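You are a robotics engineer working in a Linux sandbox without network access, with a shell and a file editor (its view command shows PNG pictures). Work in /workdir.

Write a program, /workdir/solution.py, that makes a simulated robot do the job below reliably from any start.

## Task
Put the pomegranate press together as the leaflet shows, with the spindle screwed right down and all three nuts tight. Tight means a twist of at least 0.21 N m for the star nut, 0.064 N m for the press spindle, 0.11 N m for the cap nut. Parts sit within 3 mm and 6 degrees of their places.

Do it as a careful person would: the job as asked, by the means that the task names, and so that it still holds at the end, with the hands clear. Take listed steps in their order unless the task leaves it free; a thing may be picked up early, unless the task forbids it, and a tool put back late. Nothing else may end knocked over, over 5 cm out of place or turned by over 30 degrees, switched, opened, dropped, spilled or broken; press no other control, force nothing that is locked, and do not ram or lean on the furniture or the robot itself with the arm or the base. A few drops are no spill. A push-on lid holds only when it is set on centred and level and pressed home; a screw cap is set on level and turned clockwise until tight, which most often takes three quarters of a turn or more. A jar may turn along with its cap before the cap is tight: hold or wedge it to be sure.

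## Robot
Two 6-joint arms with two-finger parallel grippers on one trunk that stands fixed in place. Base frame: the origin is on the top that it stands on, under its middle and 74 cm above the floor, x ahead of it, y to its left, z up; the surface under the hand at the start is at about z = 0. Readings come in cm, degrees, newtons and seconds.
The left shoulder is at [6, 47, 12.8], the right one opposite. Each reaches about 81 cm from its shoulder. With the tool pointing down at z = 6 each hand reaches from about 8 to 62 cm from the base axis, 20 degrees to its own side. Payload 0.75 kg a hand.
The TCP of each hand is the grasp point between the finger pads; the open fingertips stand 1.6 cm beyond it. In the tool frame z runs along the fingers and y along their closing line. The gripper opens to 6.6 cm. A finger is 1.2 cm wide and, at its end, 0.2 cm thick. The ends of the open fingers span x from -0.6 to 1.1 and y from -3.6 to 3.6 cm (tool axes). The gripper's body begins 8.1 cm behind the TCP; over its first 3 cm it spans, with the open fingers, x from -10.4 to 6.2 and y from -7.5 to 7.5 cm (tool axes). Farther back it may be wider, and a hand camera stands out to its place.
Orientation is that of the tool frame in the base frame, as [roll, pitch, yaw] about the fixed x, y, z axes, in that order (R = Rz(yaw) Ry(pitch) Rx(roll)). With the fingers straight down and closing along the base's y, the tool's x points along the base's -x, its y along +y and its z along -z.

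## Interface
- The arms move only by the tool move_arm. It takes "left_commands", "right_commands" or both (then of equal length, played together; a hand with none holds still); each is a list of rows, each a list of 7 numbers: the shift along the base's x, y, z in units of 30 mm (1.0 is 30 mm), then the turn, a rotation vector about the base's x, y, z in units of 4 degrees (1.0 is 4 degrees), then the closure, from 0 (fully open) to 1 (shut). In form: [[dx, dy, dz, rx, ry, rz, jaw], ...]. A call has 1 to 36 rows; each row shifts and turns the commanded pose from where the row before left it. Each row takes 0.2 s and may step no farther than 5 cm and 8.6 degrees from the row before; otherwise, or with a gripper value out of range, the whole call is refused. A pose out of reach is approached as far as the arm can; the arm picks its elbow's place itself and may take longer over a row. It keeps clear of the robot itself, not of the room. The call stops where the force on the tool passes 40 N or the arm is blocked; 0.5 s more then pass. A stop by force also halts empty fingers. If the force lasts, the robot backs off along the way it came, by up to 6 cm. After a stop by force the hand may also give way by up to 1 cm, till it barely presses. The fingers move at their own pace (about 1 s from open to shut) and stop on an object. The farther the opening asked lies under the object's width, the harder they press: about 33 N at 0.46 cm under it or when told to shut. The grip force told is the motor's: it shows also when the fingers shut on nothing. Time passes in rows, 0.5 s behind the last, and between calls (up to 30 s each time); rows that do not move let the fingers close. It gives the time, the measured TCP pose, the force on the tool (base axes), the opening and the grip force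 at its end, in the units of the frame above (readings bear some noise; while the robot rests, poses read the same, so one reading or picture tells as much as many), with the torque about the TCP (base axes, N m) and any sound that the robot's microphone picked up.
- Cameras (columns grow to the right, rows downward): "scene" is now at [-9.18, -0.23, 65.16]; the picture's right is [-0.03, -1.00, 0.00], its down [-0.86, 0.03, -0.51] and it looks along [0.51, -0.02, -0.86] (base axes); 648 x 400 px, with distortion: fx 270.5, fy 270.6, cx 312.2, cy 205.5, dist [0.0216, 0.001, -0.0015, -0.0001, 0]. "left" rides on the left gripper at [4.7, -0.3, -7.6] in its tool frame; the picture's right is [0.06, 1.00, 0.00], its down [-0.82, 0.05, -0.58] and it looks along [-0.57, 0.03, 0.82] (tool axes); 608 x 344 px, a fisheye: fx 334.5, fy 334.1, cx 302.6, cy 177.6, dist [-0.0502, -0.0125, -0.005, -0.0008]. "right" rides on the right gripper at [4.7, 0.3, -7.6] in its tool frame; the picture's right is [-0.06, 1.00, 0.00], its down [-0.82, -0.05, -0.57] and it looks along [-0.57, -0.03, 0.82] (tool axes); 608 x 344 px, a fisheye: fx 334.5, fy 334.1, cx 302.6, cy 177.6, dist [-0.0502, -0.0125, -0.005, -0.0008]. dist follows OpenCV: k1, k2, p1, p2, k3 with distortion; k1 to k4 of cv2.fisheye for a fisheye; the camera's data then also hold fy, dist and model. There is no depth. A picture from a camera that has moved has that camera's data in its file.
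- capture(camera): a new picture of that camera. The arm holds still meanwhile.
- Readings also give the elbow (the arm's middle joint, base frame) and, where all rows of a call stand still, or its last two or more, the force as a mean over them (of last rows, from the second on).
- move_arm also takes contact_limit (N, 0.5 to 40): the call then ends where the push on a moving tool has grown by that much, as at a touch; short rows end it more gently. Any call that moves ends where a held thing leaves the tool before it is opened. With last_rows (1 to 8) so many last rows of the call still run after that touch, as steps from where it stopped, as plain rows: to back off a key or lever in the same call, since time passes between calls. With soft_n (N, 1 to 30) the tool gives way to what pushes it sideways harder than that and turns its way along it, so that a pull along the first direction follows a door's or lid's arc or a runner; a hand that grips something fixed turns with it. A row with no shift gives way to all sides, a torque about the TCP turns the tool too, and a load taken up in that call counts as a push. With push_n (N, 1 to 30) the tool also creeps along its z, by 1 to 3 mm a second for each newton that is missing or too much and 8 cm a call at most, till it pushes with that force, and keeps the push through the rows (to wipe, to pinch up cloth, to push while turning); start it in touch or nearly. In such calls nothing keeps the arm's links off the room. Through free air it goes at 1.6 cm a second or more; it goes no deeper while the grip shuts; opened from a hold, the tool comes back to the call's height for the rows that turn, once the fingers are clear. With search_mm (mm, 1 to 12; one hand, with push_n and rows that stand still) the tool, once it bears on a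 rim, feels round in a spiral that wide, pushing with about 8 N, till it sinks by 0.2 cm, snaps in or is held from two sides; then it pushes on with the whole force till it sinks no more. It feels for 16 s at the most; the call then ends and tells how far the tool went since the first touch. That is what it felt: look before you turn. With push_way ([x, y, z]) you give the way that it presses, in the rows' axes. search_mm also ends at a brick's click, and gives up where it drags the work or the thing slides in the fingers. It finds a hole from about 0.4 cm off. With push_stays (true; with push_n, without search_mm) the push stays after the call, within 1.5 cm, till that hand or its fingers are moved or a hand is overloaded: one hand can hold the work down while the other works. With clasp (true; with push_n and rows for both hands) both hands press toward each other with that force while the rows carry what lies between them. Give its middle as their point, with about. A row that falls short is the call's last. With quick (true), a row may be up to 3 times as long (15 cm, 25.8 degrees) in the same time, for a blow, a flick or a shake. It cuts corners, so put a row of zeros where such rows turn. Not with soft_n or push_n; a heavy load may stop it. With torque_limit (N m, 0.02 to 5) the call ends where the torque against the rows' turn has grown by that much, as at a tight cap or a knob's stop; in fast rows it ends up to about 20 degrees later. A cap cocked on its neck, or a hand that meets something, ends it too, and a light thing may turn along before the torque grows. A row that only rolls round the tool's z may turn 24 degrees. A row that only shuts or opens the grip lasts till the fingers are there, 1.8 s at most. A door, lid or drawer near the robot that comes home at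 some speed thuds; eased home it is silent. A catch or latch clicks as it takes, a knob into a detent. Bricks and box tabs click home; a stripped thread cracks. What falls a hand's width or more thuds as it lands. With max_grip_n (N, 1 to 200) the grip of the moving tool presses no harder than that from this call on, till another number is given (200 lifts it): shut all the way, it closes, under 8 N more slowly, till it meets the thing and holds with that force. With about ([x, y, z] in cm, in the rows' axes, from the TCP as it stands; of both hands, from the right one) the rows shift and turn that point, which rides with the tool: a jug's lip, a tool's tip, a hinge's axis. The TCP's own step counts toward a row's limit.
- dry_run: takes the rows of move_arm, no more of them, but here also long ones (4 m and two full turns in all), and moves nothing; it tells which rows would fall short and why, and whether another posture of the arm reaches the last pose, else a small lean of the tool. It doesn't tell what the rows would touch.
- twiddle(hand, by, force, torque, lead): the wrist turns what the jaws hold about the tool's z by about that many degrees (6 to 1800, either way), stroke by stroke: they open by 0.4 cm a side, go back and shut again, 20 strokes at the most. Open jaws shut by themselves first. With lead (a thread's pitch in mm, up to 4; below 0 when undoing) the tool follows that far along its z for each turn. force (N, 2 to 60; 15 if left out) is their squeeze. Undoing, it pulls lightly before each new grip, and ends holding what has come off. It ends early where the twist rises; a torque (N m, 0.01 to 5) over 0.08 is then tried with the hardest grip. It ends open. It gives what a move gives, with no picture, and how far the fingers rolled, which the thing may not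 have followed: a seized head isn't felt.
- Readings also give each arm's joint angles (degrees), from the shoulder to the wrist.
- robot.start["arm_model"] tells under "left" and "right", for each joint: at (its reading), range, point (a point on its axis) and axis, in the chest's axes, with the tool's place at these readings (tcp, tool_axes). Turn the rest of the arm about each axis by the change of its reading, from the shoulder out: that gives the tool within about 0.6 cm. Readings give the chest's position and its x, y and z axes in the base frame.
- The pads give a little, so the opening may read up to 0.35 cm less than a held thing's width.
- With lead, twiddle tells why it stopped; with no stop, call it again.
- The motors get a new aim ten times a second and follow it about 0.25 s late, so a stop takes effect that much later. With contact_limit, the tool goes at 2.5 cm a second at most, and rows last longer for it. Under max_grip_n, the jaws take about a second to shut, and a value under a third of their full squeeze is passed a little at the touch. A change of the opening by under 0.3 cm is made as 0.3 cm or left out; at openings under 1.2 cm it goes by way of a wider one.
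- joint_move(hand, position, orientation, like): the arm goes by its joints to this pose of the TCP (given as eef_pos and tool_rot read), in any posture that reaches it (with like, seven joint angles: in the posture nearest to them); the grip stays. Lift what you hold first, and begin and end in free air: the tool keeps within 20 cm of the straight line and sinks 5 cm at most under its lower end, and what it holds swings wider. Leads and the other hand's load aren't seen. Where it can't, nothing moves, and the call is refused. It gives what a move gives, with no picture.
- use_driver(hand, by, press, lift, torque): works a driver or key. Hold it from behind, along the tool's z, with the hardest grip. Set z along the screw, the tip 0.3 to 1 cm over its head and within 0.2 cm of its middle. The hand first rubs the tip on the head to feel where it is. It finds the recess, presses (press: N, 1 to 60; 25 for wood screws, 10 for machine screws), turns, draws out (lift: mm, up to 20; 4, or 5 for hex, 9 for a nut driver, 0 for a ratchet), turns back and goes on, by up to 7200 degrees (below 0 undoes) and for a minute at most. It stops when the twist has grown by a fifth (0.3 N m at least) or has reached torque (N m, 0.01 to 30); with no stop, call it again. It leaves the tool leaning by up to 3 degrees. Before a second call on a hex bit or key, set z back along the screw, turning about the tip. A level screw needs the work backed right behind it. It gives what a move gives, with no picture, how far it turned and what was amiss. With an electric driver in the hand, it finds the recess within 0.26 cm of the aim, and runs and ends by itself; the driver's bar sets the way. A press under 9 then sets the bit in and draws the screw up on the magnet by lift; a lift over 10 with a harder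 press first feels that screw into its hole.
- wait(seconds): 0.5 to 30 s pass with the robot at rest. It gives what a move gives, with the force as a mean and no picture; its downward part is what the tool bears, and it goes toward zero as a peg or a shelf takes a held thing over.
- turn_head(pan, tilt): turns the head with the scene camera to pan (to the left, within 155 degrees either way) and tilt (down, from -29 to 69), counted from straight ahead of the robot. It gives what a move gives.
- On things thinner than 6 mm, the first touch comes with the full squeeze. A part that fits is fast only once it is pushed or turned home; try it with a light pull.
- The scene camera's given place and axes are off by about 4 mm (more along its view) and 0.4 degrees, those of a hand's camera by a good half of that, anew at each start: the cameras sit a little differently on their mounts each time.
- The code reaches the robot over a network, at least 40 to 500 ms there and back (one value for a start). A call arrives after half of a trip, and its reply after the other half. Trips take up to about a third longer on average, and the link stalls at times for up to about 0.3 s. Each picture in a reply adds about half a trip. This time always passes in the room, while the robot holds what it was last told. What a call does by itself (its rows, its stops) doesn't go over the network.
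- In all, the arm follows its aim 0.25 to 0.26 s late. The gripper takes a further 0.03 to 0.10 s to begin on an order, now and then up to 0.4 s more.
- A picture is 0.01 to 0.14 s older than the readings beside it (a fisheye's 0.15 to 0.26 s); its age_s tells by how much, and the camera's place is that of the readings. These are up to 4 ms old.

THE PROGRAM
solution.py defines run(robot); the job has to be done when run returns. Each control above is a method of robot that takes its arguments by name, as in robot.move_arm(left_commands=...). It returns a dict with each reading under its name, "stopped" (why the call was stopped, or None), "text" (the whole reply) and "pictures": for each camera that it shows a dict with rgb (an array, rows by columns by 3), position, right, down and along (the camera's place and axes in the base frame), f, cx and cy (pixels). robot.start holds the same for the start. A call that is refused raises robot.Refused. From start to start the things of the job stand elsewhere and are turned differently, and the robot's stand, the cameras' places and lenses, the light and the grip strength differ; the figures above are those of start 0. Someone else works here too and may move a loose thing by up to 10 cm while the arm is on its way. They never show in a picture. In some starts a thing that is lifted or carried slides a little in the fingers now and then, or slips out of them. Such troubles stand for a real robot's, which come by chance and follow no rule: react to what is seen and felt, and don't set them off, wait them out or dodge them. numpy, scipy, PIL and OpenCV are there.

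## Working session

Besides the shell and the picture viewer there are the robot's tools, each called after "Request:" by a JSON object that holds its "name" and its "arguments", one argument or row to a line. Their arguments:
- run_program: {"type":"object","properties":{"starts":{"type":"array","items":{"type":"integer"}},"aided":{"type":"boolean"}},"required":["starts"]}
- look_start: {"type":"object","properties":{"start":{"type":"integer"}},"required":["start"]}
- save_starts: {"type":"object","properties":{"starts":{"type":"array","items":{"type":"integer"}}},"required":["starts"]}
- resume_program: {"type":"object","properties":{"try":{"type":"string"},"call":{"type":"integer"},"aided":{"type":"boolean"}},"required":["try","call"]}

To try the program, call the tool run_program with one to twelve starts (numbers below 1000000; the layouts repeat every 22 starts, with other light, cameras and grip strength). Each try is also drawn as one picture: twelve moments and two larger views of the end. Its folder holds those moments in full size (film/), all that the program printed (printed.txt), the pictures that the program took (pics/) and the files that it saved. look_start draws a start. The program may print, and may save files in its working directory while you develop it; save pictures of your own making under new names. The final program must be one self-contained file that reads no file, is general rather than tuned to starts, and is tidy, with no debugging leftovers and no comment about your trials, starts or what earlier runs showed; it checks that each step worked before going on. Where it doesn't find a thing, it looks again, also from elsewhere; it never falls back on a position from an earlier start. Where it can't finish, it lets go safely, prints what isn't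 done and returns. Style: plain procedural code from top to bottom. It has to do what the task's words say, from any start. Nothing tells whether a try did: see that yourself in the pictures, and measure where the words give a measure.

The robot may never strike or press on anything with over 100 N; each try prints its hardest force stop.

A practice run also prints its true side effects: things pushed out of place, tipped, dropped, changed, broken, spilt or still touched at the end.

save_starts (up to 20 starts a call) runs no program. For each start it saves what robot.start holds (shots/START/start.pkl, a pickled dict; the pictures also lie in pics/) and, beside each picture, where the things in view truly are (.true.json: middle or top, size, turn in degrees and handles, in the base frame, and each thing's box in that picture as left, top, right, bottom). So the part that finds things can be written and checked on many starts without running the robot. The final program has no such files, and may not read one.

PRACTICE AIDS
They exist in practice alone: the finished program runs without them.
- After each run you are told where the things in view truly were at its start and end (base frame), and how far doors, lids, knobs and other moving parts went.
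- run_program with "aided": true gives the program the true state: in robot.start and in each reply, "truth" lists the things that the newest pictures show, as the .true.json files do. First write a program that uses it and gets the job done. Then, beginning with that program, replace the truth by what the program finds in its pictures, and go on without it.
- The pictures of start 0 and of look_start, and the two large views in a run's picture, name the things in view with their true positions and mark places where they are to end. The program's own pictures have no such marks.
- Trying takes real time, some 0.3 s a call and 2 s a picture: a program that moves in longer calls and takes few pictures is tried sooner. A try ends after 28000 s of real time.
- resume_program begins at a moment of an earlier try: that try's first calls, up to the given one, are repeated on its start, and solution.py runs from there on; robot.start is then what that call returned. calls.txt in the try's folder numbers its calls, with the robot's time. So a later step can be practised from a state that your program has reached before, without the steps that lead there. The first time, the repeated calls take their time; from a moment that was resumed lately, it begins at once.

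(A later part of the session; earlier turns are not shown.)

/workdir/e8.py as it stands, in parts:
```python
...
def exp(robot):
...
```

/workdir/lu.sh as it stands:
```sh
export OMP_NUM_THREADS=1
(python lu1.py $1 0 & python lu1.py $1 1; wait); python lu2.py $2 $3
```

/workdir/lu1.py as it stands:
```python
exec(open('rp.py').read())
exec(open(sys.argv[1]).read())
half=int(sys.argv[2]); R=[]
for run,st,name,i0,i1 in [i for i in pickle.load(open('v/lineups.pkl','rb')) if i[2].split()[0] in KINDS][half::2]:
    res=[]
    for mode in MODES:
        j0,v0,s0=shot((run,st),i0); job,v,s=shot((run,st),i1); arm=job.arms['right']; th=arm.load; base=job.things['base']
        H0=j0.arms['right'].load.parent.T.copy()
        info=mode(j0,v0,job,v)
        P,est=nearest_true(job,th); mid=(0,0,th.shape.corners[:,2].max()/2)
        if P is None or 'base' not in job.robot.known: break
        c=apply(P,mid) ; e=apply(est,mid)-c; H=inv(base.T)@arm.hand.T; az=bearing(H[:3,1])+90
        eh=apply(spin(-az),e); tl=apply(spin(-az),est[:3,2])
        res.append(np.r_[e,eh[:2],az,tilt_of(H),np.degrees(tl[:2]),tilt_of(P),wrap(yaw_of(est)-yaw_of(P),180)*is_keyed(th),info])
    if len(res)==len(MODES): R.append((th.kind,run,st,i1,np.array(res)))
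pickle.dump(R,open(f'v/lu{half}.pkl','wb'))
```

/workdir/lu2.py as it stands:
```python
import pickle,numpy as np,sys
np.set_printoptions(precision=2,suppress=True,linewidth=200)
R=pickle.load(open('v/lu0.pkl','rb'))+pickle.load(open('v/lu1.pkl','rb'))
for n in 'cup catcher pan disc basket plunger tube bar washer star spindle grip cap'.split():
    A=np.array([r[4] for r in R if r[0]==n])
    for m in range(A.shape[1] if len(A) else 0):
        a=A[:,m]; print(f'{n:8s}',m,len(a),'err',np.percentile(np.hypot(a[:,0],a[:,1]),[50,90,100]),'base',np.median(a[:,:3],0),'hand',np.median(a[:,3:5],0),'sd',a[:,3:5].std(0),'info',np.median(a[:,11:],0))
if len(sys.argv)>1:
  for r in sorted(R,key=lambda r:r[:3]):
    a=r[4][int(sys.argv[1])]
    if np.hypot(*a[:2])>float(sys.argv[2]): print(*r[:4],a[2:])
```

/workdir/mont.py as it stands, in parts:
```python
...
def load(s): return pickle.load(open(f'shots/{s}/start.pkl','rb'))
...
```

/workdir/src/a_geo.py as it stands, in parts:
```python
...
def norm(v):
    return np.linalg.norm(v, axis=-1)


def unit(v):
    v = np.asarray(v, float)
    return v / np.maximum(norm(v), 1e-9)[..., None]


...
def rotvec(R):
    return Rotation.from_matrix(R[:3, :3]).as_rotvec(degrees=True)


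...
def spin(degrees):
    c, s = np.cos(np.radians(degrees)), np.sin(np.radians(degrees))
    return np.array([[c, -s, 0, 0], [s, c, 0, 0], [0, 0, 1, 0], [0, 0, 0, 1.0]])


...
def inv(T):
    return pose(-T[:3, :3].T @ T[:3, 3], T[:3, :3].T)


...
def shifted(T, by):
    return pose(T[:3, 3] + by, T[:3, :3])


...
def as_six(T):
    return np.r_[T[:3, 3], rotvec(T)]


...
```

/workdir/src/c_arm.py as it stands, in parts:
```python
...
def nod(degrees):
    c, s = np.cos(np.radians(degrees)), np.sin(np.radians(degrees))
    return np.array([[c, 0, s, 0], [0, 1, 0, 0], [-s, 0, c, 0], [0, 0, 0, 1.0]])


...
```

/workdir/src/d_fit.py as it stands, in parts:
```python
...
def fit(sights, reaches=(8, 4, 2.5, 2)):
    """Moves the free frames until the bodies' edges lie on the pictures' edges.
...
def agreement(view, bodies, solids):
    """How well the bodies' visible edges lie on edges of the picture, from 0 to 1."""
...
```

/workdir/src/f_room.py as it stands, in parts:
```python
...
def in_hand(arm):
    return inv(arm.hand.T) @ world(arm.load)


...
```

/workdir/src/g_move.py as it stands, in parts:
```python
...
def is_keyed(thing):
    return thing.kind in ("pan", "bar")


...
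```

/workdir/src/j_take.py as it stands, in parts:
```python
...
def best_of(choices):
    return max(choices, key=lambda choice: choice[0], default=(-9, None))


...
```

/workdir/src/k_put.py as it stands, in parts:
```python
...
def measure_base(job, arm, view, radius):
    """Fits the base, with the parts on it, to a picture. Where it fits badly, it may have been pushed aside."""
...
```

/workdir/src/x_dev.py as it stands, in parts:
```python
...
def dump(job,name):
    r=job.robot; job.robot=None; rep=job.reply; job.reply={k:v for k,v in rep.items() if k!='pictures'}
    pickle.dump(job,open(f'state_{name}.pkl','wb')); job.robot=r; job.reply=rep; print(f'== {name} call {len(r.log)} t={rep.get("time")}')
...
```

View /workdir/v/o.png

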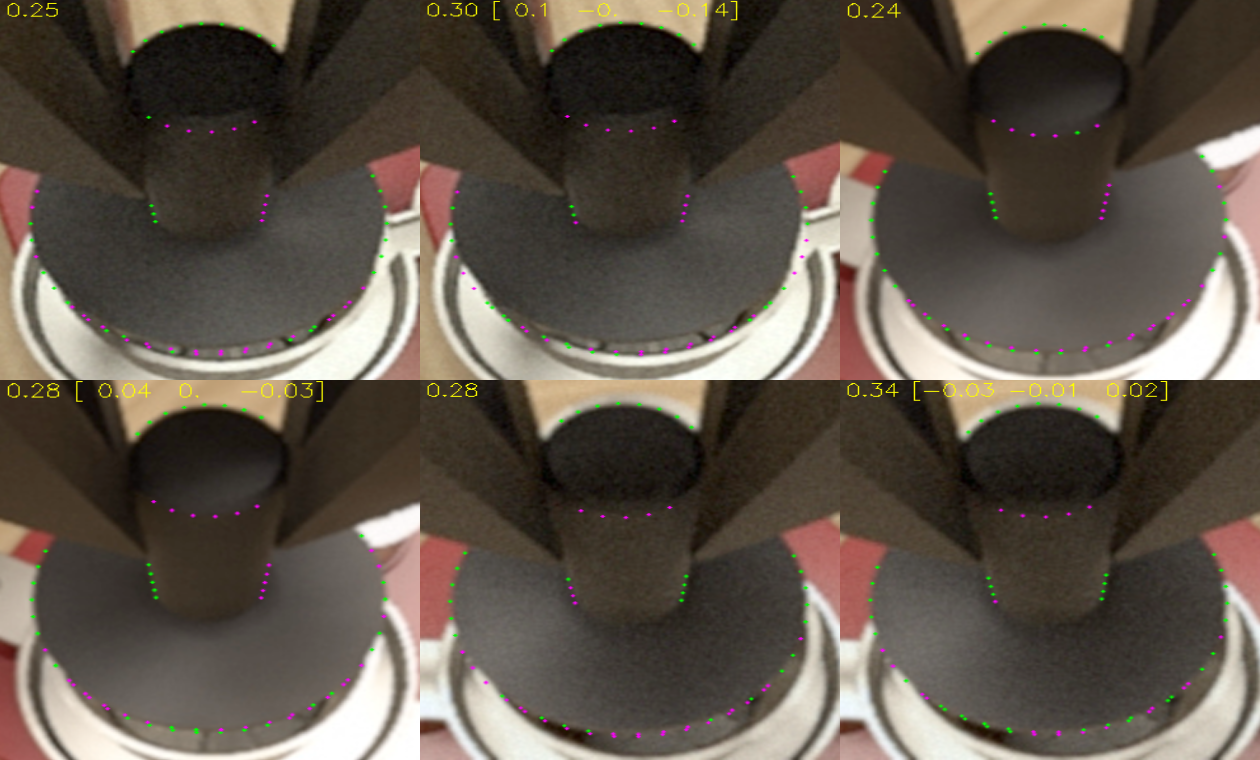

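```bash
cd /workdir; python - <<'EOF'
import pickle
I=pickle.load(open('v/lineups.pkl','rb'))
I=[i for i in I if i[0]==27 or (i[2] not in('pan','bar','spindle') and i[0]>=21)]
I=[i for i in I if i[:2] not in((27,110),) and not(i[:2]==(27,114) and i[4]==103)]
pickle.dump(I,open('v/lineups.pkl','wb')); print(len(I))
EOF
cat > m4.py <<'EOF'
KINDS='cup catcher pan disc basket plunger tube bar washer star spindle grip cap'.split()
old_held=measure_held
def new_held(job,arm,view,known=9,S=0.12,WS=0.8,WN=0.75):
    thing,hold=arm.load,arm.load.parent
    start,down,found=hold.T,-unit(in_hand(arm)[:3,2]*(1,0,1)),[]
    by_wall=thing.spec.width<1; loose=by_wall or thing.lying
    guesses=[(1,start)]+[(WS,shifted(start,down*s)) for s in (0.3,0.6,0.9,-0.3,-0.6)]
    guesses+=[(WN,start@nod(a)) for a in (4,-4,9,-9,15,-15)]*bool(loose or (known==9 and norm(rotvec(start))>0))
    spread=np.array((S,S*.7,0.2,1,0.7,20)) if not loose else np.array((0.15,0.12,0.2,2,3,5))
    for weight,T in guesses:
        for turn in (0,-3.5,3.5)[:3 if by_wall else 1]:
          for reaches in ((2,2),(6,3,2)):
            hold.prior=T; hold.T=T@spin(turn); hold.sigma=spread*(0.15 if len(reaches)==2 else 0.5)
            if len(reaches)==2: hold.prior=hold.T
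            fit([(view,[thing],[])],reaches); match=agreement(view,[thing],[])
            found.append((match*weight*np.exp(-norm(as_six(inv(T)@hold.T)/spread)**2/16),match,hold.T))
        if best_of(found)[1]>0.85*known: break
    _,match,hold.T=best_of(found); hold.sigma=np.zeros(6)
    return match
search=_search
def both(f0,f1):
    def mode(j0,v0,job,v):
        a0,arm=j0.arms['right'],job.arms['right']; H=a0.load.parent.T.copy(); keep=arm.load.parent.T.copy()
        m0=f0(j0,a0,v0); arm.load.parent.T=a0.load.parent.T.copy(); m1=f1(job,arm,v,m0)
        if not is_keyed(arm.load) and arm.load.kind!='spindle': measure_base(job,arm,v,0.25)
        return np.r_[m0,m1,as_six(inv(H)@arm.load.parent.T)]
    return mode
MODES=[both(lambda j,a,v:old_held(j,a,v,0.7),lambda j,a,v,m:old_held(j,a,v,0.25)),both(new_held,new_held),both(lambda j,a,v:new_held(j,a,v,S=0.05),lambda j,a,v,m:0)]
EOF
time sh lu.sh m4.py 1 0.24 | cut -c1-190
```

```text
327
cup      0 29 err [0.12 0.2  0.29] base [0.02 0.04 0.09] hand [ 0.1  -0.01] sd [0.09 0.06] info [ 0.37  0.37 -0.06 -0.    0.06  0.03 -0.06 -0.  ]
cup      1 29 err [0.12 0.21 0.3 ] base [0.03 0.05 0.11] hand [ 0.11 -0.01] sd [0.09 0.06] info [ 0.32  0.35 -0.04 -0.    0.04  0.02 -0.1   0.01]
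cup      2 29 err [0.15 0.26 0.32] base [0.03 0.09 0.19] hand [ 0.15 -0.01] sd [0.11 0.06] info [ 0.29  0.   -0.01  0.   -0.01  0.02 -0.08  0.28]
catcher  0 28 err [0.1  0.17 0.23] base [0.06 0.01 0.04] hand [ 0.04 -0.03] sd [0.1  0.06] info [ 0.42  0.41  0.01  0.   -0.02  0.    0.14  0.  ]
catcher  1 28 err [0.12 0.18 0.24] base [ 0.05 -0.01  0.04] hand [ 0.04 -0.04] sd [0.1  0.06] info [ 0.42  0.42  0.02  0.   -0.02  0.01  0.2  -0.16]
catcher  2 28 err [0.1  0.17 0.32] base [ 0.05 -0.01  0.04] hand [ 0.05 -0.03] sd [0.1  0.06] info [ 0.4   0.    0.01  0.   -0.01  0.    0.1  -0.12]
pan      0 16 err [0.1  0.18 0.24] base [0.03 0.01 0.01] hand [ 0.01 -0.04] sd [0.08 0.09] info [ 0.33  0.34 -0.02 -0.01  0.09  0.36 -0.21 -0.29]
pan      1 16 err [0.1  0.22 0.26] base [ 0.04  0.01 -0.01] hand [-0.01 -0.05] sd [0.09 0.1 ] info [ 0.33  0.36 -0.01 -0.    0.06  0.44 -0.92 -0.21]
pan      2 16 err [0.12 0.22 0.24] base [ 0.05  0.04 -0.02] hand [ 0.   -0.05] sd [0.09 0.11] info [ 0.33  0.   -0.   -0.01  0.04  0.29 -0.61 -0.19]
disc     0 27 err [0.09 0.18 0.71] base [ 0.03 -0.02 -0.  ] hand [ 0.04 -0.  ] sd [0.15 0.08] info [ 0.34  0.44  0.   -0.    0.    0.    0.    0.  ]
disc     1 27 err [0.09 0.17 0.24] base [ 0.03 -0.01 -0.  ] hand [ 0.04 -0.  ] sd [0.06 0.08] info [ 0.34  0.46 -0.01 -0.    0.    0.05  0.    0.11]
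disc     2 27 err [0.09 0.17 0.25] base [ 0.03 -0.01  0.02] hand [ 0.04 -0.  ] sd [0.06 0.08] info [ 0.32  0.   -0.   -0.   -0.01  0.01  0.02 -0.37]
basket   0 26 err [0.11 0.2  0.41] base [ 0.02 -0.04  0.06] hand [ 0.05 -0.03] sd [0.1  0.09] info [ 0.44  0.43  0.05  0.02  0.04  0.17 -0.02  0.63]
basket   1 26 err [0.11 0.18 0.28] base [ 0.01 -0.03  0.06] hand [ 0.03 -0.02] sd [0.1  0.07] info [ 0.45  0.46  0.02  0.03  0.05  0.2  -0.01  0.89]
basket   2 26 err [0.1  0.18 0.28] base [ 0.01 -0.03  0.06] hand [ 0.02 -0.02] sd [0.09 0.07] info [ 0.45  0.    0.02  0.02  0.04  0.18 -0.06  0.89]
plunger  0 24 err [0.1  0.2  0.48] base [0.   0.02 0.03] hand [ 0.03 -0.03] sd [0.11 0.09] info [ 0.38  0.37  0.   -0.   -0.01  0.05 -0.19 -0.01]
plunger  1 24 err [0.1  0.19 0.22] base [0.01 0.03 0.02] hand [ 0.03 -0.03] sd [0.07 0.09] info [ 0.38  0.36 -0.01 -0.   -0.    0.   -0.15 -0.43]
plunger  2 24 err [0.1  0.2  0.23] base [0.   0.03 0.04] hand [ 0.03 -0.03] sd [0.08 0.09] info [ 0.37  0.   -0.   -0.   -0.01  0.   -0.13 -0.3 ]
tube     0 50 err [0.1  0.18 0.23] base [ 0.02  0.03 -0.03] hand [-0.05 -0.02] sd [0.09 0.07] info [ 0.37  0.37  0.   -0.01 -0.01 -0.01 -0.03 -0.  ]
tube     1 50 err [0.1  0.18 0.22] base [ 0.01  0.03 -0.03] hand [-0.05 -0.02] sd [0.09 0.07] info [ 0.36  0.37  0.   -0.   -0.01  0.02 -0.04  0.1 ]
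tube     2 50 err [0.09 0.2  0.22] base [ 0.01  0.03 -0.03] hand [-0.05 -0.03] sd [0.09 0.07] info [ 0.37  0.    0.   -0.   -0.01  0.03 -0.03  0.01]
bar      0 8 err [0.09 0.17 0.24] base [ 0.03 -0.04  0.04] hand [0.01 0.04] sd [0.08 0.09] info [ 0.56  0.57  0.01 -0.   -0.01 -0.02  0.07 -0.05]
bar      1 8 err [0.09 0.17 0.24] base [ 0.04 -0.04  0.04] hand [0.01 0.04] sd [0.08 0.09] info [ 0.56  0.57 -0.   -0.01 -0.01 -0.03  0.05 -0.06]
bar      2 8 err [0.1  0.16 0.25] base [ 0.04 -0.04  0.04] hand [0.01 0.04] sd [0.08 0.09] info [ 0.56  0.   -0.   -0.   -0.01 -0.06  0.08 -0.05]
washer   0 54 err [0.08 0.16 0.27] base [ 0.03 -0.01 -0.06] hand [-0.02 -0.02] sd [0.09 0.07] info [ 0.37  0.36  0.   -0.    0.    0.    0.    0.  ]
washer   1 54 err [0.08 0.23 0.28] base [ 0.03 -0.01 -0.06] hand [-0.03 -0.02] sd [0.1  0.07] info [ 0.38  0.37  0.   -0.01 -0.    0.   -0.01  0.02]
washer   2 54 err [0.09 0.23 0.32] base [ 0.02 -0.02 -0.07] hand [-0.05 -0.02] sd [0.11 0.07] info [ 0.37  0.    0.   -0.   -0.    0.   -0.   -0.01]
star     0 40 err [0.09 0.15 0.51] base [0.02 0.03 0.04] hand [ 0.03 -0.02] sd [0.11 0.07] info [ 0.49  0.47  0.   -0.    0.02  0.02  0.08  0.  ]
star     1 40 err [0.09 0.14 0.52] base [0.02 0.02 0.03] hand [ 0.02 -0.02] sd [0.1  0.07] info [ 0.49  0.47 -0.01 -0.    0.02  0.05  0.1   0.01]
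star     2 40 err [0.1  0.17 0.58] base [0.02 0.03 0.05] hand [ 0.04 -0.02] sd [0.12 0.07] info [ 0.48  0.   -0.   -0.    0.03  0.02  0.05  0.02]
spindle  0 6 err [0.24 0.31 0.32] base [ 0.   -0.14 -0.01] hand [0.24 0.02] sd [0.12 0.05] info [ 0.31  0.33  0.03 -0.01 -0.08 -0.04  0.15 -0.34]
spindle  1 6 err [0.15 0.33 0.38] base [-0.04 -0.04 -0.01] hand [0.04 0.03] sd [0.18 0.07] info [ 0.28  0.29  0.02 -0.01 -0.02 -0.    0.6   0.09]
spindle  2 6 err [0.14 0.28 0.34] base [-0.04 -0.02 -0.  ] hand [0.03 0.03] sd [0.16 0.07] info [ 0.28  0.    0.01 -0.01 -0.    0.01  0.41  0.08]
grip     0 10 err [0.12 0.16 0.17] base [0.08 0.01 0.07] hand [ 0.06 -0.04] sd [0.08 0.07] info [ 0.4   0.4   0.   -0.    0.01  0.    0.11  0.  ]
grip     1 10 err [0.14 0.37 0.63] base [0.1  0.02 0.09] hand [ 0.07 -0.03] sd [0.21 0.07] info [ 0.37  0.39  0.   -0.01  0.    0.12  0.14  0.08]
grip     2 10 err [0.14 0.46 0.63] base [0.1  0.02 0.07] hand [ 0.07 -0.04] sd [0.23 0.07] info [ 0.37  0.    0.   -0.    0.    0.12  0.08  0.19]
cap      0 7 err [0.1  0.13 0.16] base [0.07 0.04 0.05] hand [-0.06  0.07] sd [0.05 0.08] info [ 0.37  0.34  0.   -0.01  0.02  0.   -0.03 -0.  ]
cap      1 7 err [0.1  0.14 0.17] base [0.07 0.02 0.07] hand [-0.05  0.06] sd [0.04 0.08] info [ 0.37  0.35 -0.02 -0.    0.03  0.02 -0.05  0.02]
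cap      2 7 err [0.09 0.13 0.16] base [0.06 0.01 0.07] hand [-0.04  0.06] sd [0.03 0.08] info [ 0.37  0.   -0.   -0.    0.02 -0.01  0.01 -0.35]
basket 21 76 57 [  0.57   0.28  -0.02  -1.22 178.9   -1.27   0.14   3.     0.     0.24   0.25   0.03   0.08   1.01  -1.39   1.01   2.08]
basket 27 121 61 [  0.05   0.19  -0.21 164.15 179.68   0.25  -0.15   0.     0.     0.43   0.44  -0.03   0.02  -0.06   0.28  -0.1   -1.85]
catcher 23 98 22 [  0.3    0.24  -0.07 -74.78 179.38  -0.17  -0.56   1.    -0.     0.42   0.42  -0.11  -0.03  -0.08  -0.12   0.1   -5.49]
cup 23 103 16 [  0.32   0.29  -0.07  75.42 178.52  -0.1    0.08   1.     0.     0.29   0.32   0.01   0.     0.1    0.07  -0.13   3.84]
disc 23 89 54 [ -0.04   0.17  -0.17 224.83 179.69  -0.49   0.16   1.     0.     0.27   0.42  -0.01  -0.    -0.     0.13   0.01  -0.48]
grip 21 76 139 [  0.35   0.34  -0.01  15.56 179.54   0.39   0.02   0.    -0.     0.17   0.21  -0.12  -0.04   0.11  -0.08   0.11  -0.08]
grip 21 83 147 [  0.35   0.24  -0.13  14.14 176.03   0.16   0.94   7.     0.     0.19   0.19  -0.03   0.    -0.07   0.07  -0.     1.21]
grip 21 83 149 [  0.23   0.63  -0.07  14.48 172.82   2.08   0.32   7.     0.     0.17   0.13  -0.    -0.01   0.07   0.15  -0.01   2.77]
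pan 27 124 53 [ -0.08  -0.04  -0.25  57.08 176.7   -0.31   0.18   1.     0.74   0.39   0.35  -0.04   0.02   0.07   0.12  -1.27  -0.32]
spindle 27 114 142 [ -0.     0.28  -0.02 254.88 114.76  -0.8    0.03   1.     0.     0.33   0.35   0.06   0.01  -0.11   0.26   0.82  -1.24]
spindle 27 116 149 [ -0.06   0.38   0.07 256.31 115.04  -1.07   0.27   0.    -0.     0.32   0.34   0.1   -0.02  -0.02  -0.46   0.91   0.17]
star 21 66 112 [ -0.01  -0.52   0.01 104.93 179.46  -0.33  -0.25   0.     0.     0.56   0.53  -0.04  -0.     0.22   0.03   0.1   -0.01]
washer 21 81 95 [ -0.12  -0.16  -0.19 -14.95 160.11  -0.14   0.17   0.     0.     0.36   0.29   0.08  -0.     0.09  -0.    -0.03   0.06]
washer 23 88 96 [ -0.05   0.27  -0.02  32.01 179.68  -0.13   0.41   1.    -0.     0.41   0.44  -0.    -0.01   0.02  -0.01   0.01  -0.56]
washer 23 103 101 [ -0.33  -0.28   0.01 225.28 178.51  -1.46  -0.46   1.     0.     0.3    0.28   0.06  -0.02   0.34  -0.    -0.04   0.63]
washer 27 118 105 [  0.3   -0.28   0.05 122.63 155.54   0.56   0.14  22.    -0.     0.1    0.11  -0.05   0.    -0.62   0.     0.01  -0.05]
real	1m48.489s
user	3m20.760s
sys	0m1.183s
```

```bash
cd /workdir && wc -l src/*.py && cat build.py && cat src/k_put.py
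```

```text
   148 src/a_geo.py
   117 src/b_solid.py
    66 src/c_arm.py
   154 src/d_fit.py
   166 src/e_parts.py
   157 src/f_room.py
   220 src/g_move.py
   161 src/h_look.py
   422 src/i_find.py
   191 src/j_take.py
   341 src/k_put.py
   137 src/l_move.py
   160 src/m_run.py
    89 src/x_bot.py
    93 src/x_cal.py
    12 src/x_cam.py
    46 src/x_dev.py
    33 src/x_kin.py
    92 src/x_tail.py
    33 src/x_view.py
  2838 total
import sys,re,glob
def body(final):
    out=[]
    for f in sorted(glob.glob('/workdir/src/[a-w]_*.py')):
        s=open(f).read()
        s=re.sub(r'^from [a-z]_\w+ import \*\n','',s,flags=re.M)
        if 'a_geo' not in f: s=re.sub(r'^from scipy.*\n','',s,flags=re.M)
        if final: s=re.sub(r'^.*#DBG\n','',s,flags=re.M)
        out.append(s.strip('\n'))
    return '\n\n\n'.join(out)+'\n'
if __name__=='__main__':
    if sys.argv[1]=='final': s=body(True)
    else: s=body(False)+'\n'+open('/workdir/src/x_tail.py').read()+'\n'+(open(sys.argv[1]).read() if sys.argv[1]!='dev' else '')
    open('/workdir/solution.py','w').write(s); compile(s,'solution.py','exec')
from j_take import *
# ---------------------------------------------------------------- putting parts on

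GOOD_MATCH, POOR_MATCH = 0.3, 0.15
WITH_PLAY = ("cup", "catcher", "disc", "basket", "plunger")


def measure_held(job, arm, view, radius):
    """Fits the held part to a picture. It may sit as before, have slid a little or have swung between the pads."""
    hold, start = arm.load.parent, arm.load.parent.T
    match, doubt = agreement(view, [arm.load], []), 0.95 if radius > 0.5 else 0.75
    found = [(match, match, start)]
    tries = [((0.1, 0.05, 0.1, 0.5, 0.4, 2), radius, 0, doubt), ((0.2, 0.1, 0.2, 1.5, 3, 3), radius, 0, 0.85 * doubt)]
    tries += [((0.4, 0.1, 0.4, 3, 3, 3), 1.0, swing, 0.62) for swing in (0, -7, 7, -15, 15, -25, 25)]
    for sigma, reach, swing, weight in tries:
        if len(found) > 2 and best_of(found)[1] > GOOD_MATCH:
            break
        hold.prior = hold.T = start @ nod(swing)
        hold.sigma = np.array(sigma)
        match = search(view, hold, [arm.load], [], reach, (-4, 0, 4) if is_keyed(arm.load) else (0,))
        found.append((match * weight, match, hold.T))
    _, match, hold.T = best_of(found)
    hold.sigma = np.zeros(6)
    return match


def aim_view(view, thing):
    """For a part with one guide, the edges near that guide count most."""
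    view.focus = None if thing is None or is_keyed(thing) else apply(thing.holder.T, (*thing.seat[:2], thing.spec.entry))


def measure_base(job, arm, view, radius):
    """Fits the base, with the parts on it, to a picture. Where it fits badly, it may have been pushed aside."""
    base, found = job.things["base"], []
    start = flat(*base.T[:2, 3], 0, yaw_of(base.T))
    tries = [(radius, (0,), 0.5, 1)] if radius < 0.3 else [(radius, range(-6, 7, 3), 3, 1), (3.0, range(-18, 19, 3), 6, 0.85)]
    aim_view(view, arm.load)
    for reach, turns, turn, weight in tries:
        parts = [frame(part.T, (*[0.12 if part.kind in WITH_PLAY else 0.05] * 2, 0.05, 0, 0, 0.5 * is_keyed(part)), base, part.shape)
                 for part in with_parts(job, base)[1:]]
        base.prior = base.T = start
        base.sigma = np.array([reach, reach, 0.12, 0.25, 0.25, turn])
        match = search(view, base, [base] + parts, [arm.load] if arm.load else [], reach, turns)
        found.append((match * weight * (weight == 1 or match > GOOD_MATCH), match, base.T))
        if match > GOOD_MATCH or tilt_of(world(view.camera)) < 125:
            break
    _, match, base.T = best_of(found)
    base.sigma, view.focus = np.zeros(6), None
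    return match


def lined_up(arm):
    """The tool's pose that has the held part on its seat, with the least turn from how it is now."""
    thing = arm.load
    return thing.holder.T @ flat(*thing.seat, turn_on_seat(thing)) @ inv(in_hand(arm))


def height_over(arm, T):
    """How far the held part is above the place that it has with the tool at T."""
    return -miss(arm, T, in_hand(arm)[:3, 3])[2]


def wiggle(job, arm, start, end, radius, twist=0.0):
    """Goes from one pose to another close by while the wrist swings the held part round in a rosette."""
    point, t = in_hand(arm)[:3, 3], np.linspace(0, 1, 32 if radius < 0.2 else 64)
    swing, angle = radius * np.sin(np.pi * t) ** 0.7, 0.74 * np.arange(len(t))
    offsets = np.c_[swing * np.cos(angle), swing * np.sin(angle), twist * np.sin(4 * np.pi * t)]
    J = np.array([-miss(arm, hand_pose(arm), point, arm.q + 0.1 * np.eye(6)[j])[[0, 1, 5]] for j in (3, 4, 5)]).T / 0.1
    path = arm.q + np.linspace(fine_step(arm, start, point), fine_step(arm, end, point), len(t))
    path[:, 3:] += np.clip(np.linalg.solve(J, offsets.T).T, -20, 20)
    follow(job, arm, list(path), free=False)


def lower(job, arm, T, height, first_radius=0.0):
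    """Takes the held part down to a height over its place, feeling round where it catches. False if it stays caught."""
    for radius in (first_radius, 0.22, 0.33, 0.45):
        if radius:
            twist = 7 * radius * (arm.load.kind in ("pan", "bar", "grip"))
            wiggle(job, arm, raised(T, height_over(arm, T) - 0.05), raised(T, height), radius, twist)
        else:
            slide(job, arm, raised(T, height), 0.4, free=False)
        print('   down', round(height, 2), radius, round(height_over(arm, T), 2), miss(arm, T, in_hand(arm)[:3, 3])[:2], job.reply[arm.side + '_force'])  #DBG
        if height_over(arm, T) < max(height, -0.05) + (0.33 if 0 < radius < 0.2 else 0.45):
            return True
    return False


def carry_over(job, arm, wrist=None):
    """Brings the held part over its seat, if asked with the wrist's roll near some angle."""
    thing = arm.load
    choices = [(score - (0 if wrist is None else abs(motor_angles(arm, T)[5] - wrist) / 60), T)
               for score, T in seat_choices(job, arm, thing, inv(in_hand(arm))) if score > -0.2]
    room = surroundings(job, arm)
    for _, T in sorted(choices, key=lambda choice: -choice[0])[:6]:
        if plan(arm, room, raised(T, thing.depth + HOVER), 0.9):
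            return travel(job, arm, raised(T, thing.depth + HOVER))
    raise Trouble(f"the {thing.name} can't be brought to its place")


def look_past_load(job, arm, view):
    """A picture from a little aside, where more of the base and its parts show beside the held part."""
    here, room = hand_pose(arm), surroundings(job, arm)
    bodies = [job.things["bar"]] * 3 * job.things["bar"].done + with_parts(job, arm.load.holder)
    choices = []
    for shift in lattice((-12, 12), (-12, 12), (-6 * (arm.load.kind == "spindle"), 0), 3):
        if ease(arm, room, [shifted(here, shift)]) > 1.8:
            moved = [frame(shifted(world(body), -shift), shape=body.shape) for body in bodies if body.kind not in WITH_PLAY]
            shown = sum(len(visible_edges(view, body, [arm.load]).index) for body in moved)
            choices.append((np.log(shown + 20) - 0.025 * norm(shift), shifted(here, shift)))
    if choices:
        approach(job, arm, best_of(choices)[1])
    return hand_view(job, arm)


def line_up(job, arm):
    """Brings the held part just over its guide. Gives the tool's pose with the part on its seat."""
    thing = arm.load
    hides_base = thing.kind in ("pan", "bar", "spindle")
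    view = hand_view(job, arm)
    held = measure_held(job, arm, view, 0.7)
    base = measure_base(job, arm, look_past_load(job, arm, view) if hides_base else view, 0.8)
    print('  line up', round(held, 2), round(base, 2), as_six(thing.parent.T))  #DBG
    if held < 0.12 or base < 0.2:
        raise Trouble(f"the {thing.name} or its place is not seen as it should be")
    if hides_base or norm(miss(arm, lined_up(arm))[:2]) > 1:
        approach(job, arm, raised(lined_up(arm), thing.depth + HOVER))
    slide(job, arm, raised(lined_up(arm), thing.depth + 0.6), 0.5)
    view = hand_view(job, arm)
    thing.held_match = measure_held(job, arm, view, 0.25)
    if not is_keyed(thing):
        measure_base(job, arm, view, 0.25)
    debug_truth(job, arm)  #DBG
    T = lined_up(arm)
    settle(job, arm, raised(T, thing.depth + 0.3), in_hand(arm)[:3, 3])
    return T


def stages(thing, down_to):
    """Heights over the seat by which the part is lowered, each with the swing that eases it past an edge there."""
    last, steps = down_to - 0.3, [(thing.depth - 0.7, 0.13)]
    if thing.spec.entry == ROD_TOP:
        steps += [(THREAD_END + 0.3 - thing.seat[2], 0), (THREAD_END - 0.6 - thing.seat[2], 0.16)]
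    steps += [(height, 0) for height in np.arange(steps[-1][0] - 1.6, last + 0.5, -1.6)]
    steps = [step for step in steps if step[0] > last + 0.05]
    return steps + [(last, 0 if steps else 0.13)]


def stays_put(job, arm, height):
    """A part that has missed its guide tips or slides between the pads instead of going down."""
    thing, before = arm.load, in_hand(arm)
    match = measure_held(job, arm, hand_view(job, arm), 0.5)
    moved = inv(before) @ in_hand(arm)
    print('   level', round(match, 2), round(thing.held_match, 2), as_six(moved))  #DBG
    level = tilt_of(moved) < (4 if is_keyed(thing) else 9)
    return level and match > 0.55 * thing.held_match and height_over(arm, lined_up(arm)) < height + 0.55


def enter(job, arm, down_to):
    """Threads the held part onto its guide and lowers it to this height over its seat. Gives the seated pose."""
    thing = arm.load
    first, *others = stages(thing, down_to)
    for _ in range(4):
        T = line_up(job, arm)
        entered = lower(job, arm, T, *first) and (not is_keyed(thing) or stays_put(job, arm, first[0]))
        entered = entered and all(lower(job, arm, T, *stage) for stage in others)
        if entered and (not thing.spec.slack or stays_put(job, arm, down_to - 0.3)):
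            return T
        rise(job, arm, thing.depth + HOVER - height_over(arm, T))
    raise Trouble(f"the {thing.name} does not go into its place")


def centre_on_seat(job, arm, T):
    """Holds a part that has play on its seat just over the middle of that play."""
    point = in_hand(arm)[:3, 3]
    slide(job, arm, raised(T, min(height_over(arm, T), 0.3) + 0.2))
    view = hand_view(job, arm)
    measure_held(job, arm, view, 0.25)
    measure_base(job, arm, view, 0.25)
    debug_truth(job, arm)  #DBG
    goal = shifted(T, (apply(lined_up(arm), point) - apply(T, point)) * (1, 1, 0))
    settle(job, arm, raised(goal, height_over(arm, T)), point, 0.04)
    print('   centred', miss(arm, goal, point), (goal - T)[:2, 3])  #DBG


def twist_of(job, arm):
    """The torque against turning clockwise."""
    return -float(np.dot(job.reply[arm.side + "_ft_torque"], hand_pose(arm)[:3, 2]))


def find_square(job, arm):
    """Lowers the grip onto the spindle's square and turns it there till it drops over it."""
    T = enter(job, arm, 1.5)
    slide(job, arm, raised(T, 0.6), 0.4, free=False)
    top = max(height_over(arm, T), 1.15)
    for _ in range(27):
        if height_over(arm, T) < top - 0.3 or twist_of(job, arm) > 0.16:
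            break
        before, T = T, T @ in_hand(arm) @ spin(-7) @ inv(in_hand(arm))
        wiggle(job, arm, raised(before, top - 0.6), raised(T, top - 0.7), 0.11)
        print('   keying', round(top, 2), round(height_over(arm, T), 2), round(miss(arm, T)[5], 1), round(twist_of(job, arm), 2))  #DBG
    if not lower(job, arm, lined_up(arm) @ spin(-1), -0.3):
        raise Trouble("the grip does not go over the square")
    return T


def put_on(job, arm):
    """Puts the held part on the base and lets go of it."""
    thing = arm.load
    if thing.kind == "grip":
        carry_over(job, arm, wrist=-60)
        T = find_square(job, arm)
    else:
        carry_over(job, arm)
        T = enter(job, arm, thing.spec.slack)
    if thing.kind in WITH_PLAY:
        centre_on_seat(job, arm, T)
    else:
        relax(job, arm)
    put_on_seat(thing)
    arm.load = None
    set_gap(job, arm, thing.spec.opening - 0.6)
    rise(job, arm, 3)


def measure_seated(job, arm, thing):
    """Fits the base and a part on it to a new picture. Gives the part's match and its pose on the base."""
    view, found = hand_view(job, arm), []
    thing.parent = None
    if measure_base(job, arm, view, 0.4) > POOR_MATCH:
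        for height in (0, 0.6, 1.2):
            body = frame(raised(flat(*thing.seat, yaw_of(thing.T)), height), parent=thing.holder, shape=thing.shape)
            body.name = thing.name  #DBG
            body.sigma = np.array([0.1, 0.1, 0.4, 1, 1, 0 if thing.kind in ROUND else 10])
            others = [other for other in with_parts(job, thing.holder) if other is not thing]
            match = search(view, body, [body], others, 0.4, ANY_TURN.get(thing.kind, (0,)))
            found.append((match * (1 if height <= thing.spec.slack else 0.8), body.T))
    thing.parent = thing.holder
    print('  seated', *[f'{m:.2f}@{T[2, 3] - thing.seat[2]:.2f}' for m, T in found], best_of(found + [(0, thing.T)])[1][:2, 3] - thing.seat[:2], truly(job, thing))  #DBG
    return best_of(found + [(0, thing.T)])


def check_seated(job, arm, thing):
    """Makes sure, if need be from several sides, that the part is on its seat. If it is not, it counts as loose again."""
    looks, turn = [], yaw_of(thing.T)
    for side in (None, 0, 70, -70):
        if side is not None:
            middle = middle_of(thing.shape, world(thing))
            bring_camera(job, arm, middle, 18, tool_pose(middle, bearing(middle - SHOULDER[arm.side]) + side))
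        match, T = measure_seated(job, arm, thing)
        height = T[2, 3] - thing.seat[2]
        in_place = -0.6 < height < thing.spec.slack + 0.55 and tilt_of(T) < 4
        in_place &= norm(T[:2, 3] - thing.seat[:2]) < 0.45 and not (is_keyed(thing) and abs(wrap(yaw_of(T) - turn)) > 5)
        looks.append((match, T))
        if in_place and match > (POOR_MATCH if thing.kind == "plunger" else 0.23):
            thing.T = flat(*thing.seat, turn if is_keyed(thing) else yaw_of(T))
            thing.T = raised(thing.T, max(height, 0) * (thing.kind in THREADS))
            return
    match, T = best_of(looks)
    thing.T, thing.parent, thing.seen = thing.holder.T @ T, None, match > 0.22
    thing.measured = thing.seen
    raise Trouble(f"the {thing.name} is not on its seat")


# ---------------------------------------------------------------- screwing

STROKE = 150.0
THREADS = {"star": Record(tight=0.21, height=1.85), "spindle": Record(tight=0.064, height=5.8),
           "cap": Record(tight=0.11, height=2.0)}


def upright_over(arm, thing, xy):
    """The tool's pose for turning a screwed part whose axis is at xy on the base."""
    point = (*xy, thing.seat[2] + THREADS[thing.kind].height)
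    poses = [thing.holder.T @ tool_pose(point, azimuth) for azimuth in (90, -90)]
    poses = [(-abs(q[5]), T) for T in poses for q in [motor_angles(arm, T)] if within_limits(q)]
    if not poses:
        raise Trouble(f"the {thing.name} is out of reach")
    return best_of(poses)[1]


def straddle(job, arm, thing):
    """Puts the open fingers round a screwed part, with the wrist's axis on the part's."""
    set_gap(job, arm, thing.spec.width + 1.5)
    approach(job, arm, raised(upright_over(arm, thing, thing.seat[:2]), 3.5))
    if not arm.aim_known:
        regain_aim(job, arm)
    for height in (1.0, 0.0):
        match, T = measure_seated(job, arm, thing)
        trusted = match > 0.2 and norm(T[:2, 3] - thing.seat[:2]) < 0.35
        goal = raised(upright_over(arm, thing, T[:2, 3] if trusted else thing.seat[:2]), height)
        slide(job, arm, goal, 0.5)
        settle(job, arm, goal, (0, 0, 0.7), 0.05 + 0.1 * height)
    relax(job, arm)


def run_down(job, arm, thing):
    """Turns the part in long strokes till it meets its seat. The light grip slips there before the base can turn."""
    spec = thing.spec
    for _ in range(11):
        roll(job, arm, -STROKE - arm.q[5])
        close_on(job, arm, thing, spec, 15 / spec.width)
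        free = roll(job, arm, STROKE - arm.q[5], torque_limit=0.06)
        print('   stroke', round(arm.q[5]), arm.gap, round(twist_of(job, arm), 2), job.reply[arm.side + '_force'], job.reply[arm.side + '_finger_force'])  #DBG
        set_gap(job, arm, spec.width + 1.1)
        if not free:
            break


def tighten(job, arm, thing, wanted):
    """Turns on in small steps with a hard grip, bearing down so that the base stays put. Gives the twist reached."""
    close_on(job, arm, thing, thing.spec, 200)
    follow(job, arm, [motor_angles(arm, raised(hand_pose(arm), -0.5))], free=False)
    twists, reached = [0.0, 0.0], 0.0
    for step in range(16):
        roll(job, arm, 3)
        twists.append(twist_of(job, arm))
        reached = max(reached, np.mean(twists[-3:]))
        if reached >= wanted or (step > 8 and reached < 0.08):
            break
    print('   tighten', round(reached, 2), np.array(twists[2:]), arm.gap, job.reply[arm.side + '_force'], job.reply[arm.side + '_finger_force'])  #DBG
    relax(job, arm)
    set_gap(job, arm, thing.spec.width + 1.5)
    return reached


def screw_down(job, arm, thing):
    """Screws a part that rests on its thread right down. The twist aimed at allows for the wrist's own friction."""
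    tight, twist, snug = THREADS[thing.kind].tight, 0.0, False
    for _ in range(10):
        straddle(job, arm, thing)
        if snug:
            twist = tighten(job, arm, thing, tight + 0.1)
        else:
            run_down(job, arm, thing)
        rise(job, arm, 3.5)
        snug = not snug or twist > 0.1
        if twist > tight + 0.075:
            thing.T = flat(*thing.seat, yaw_of(thing.T))
            measure_seated(job, arm, thing)  #DBG
            return
    raise Trouble(f"the {thing.name} does not get tight")
```

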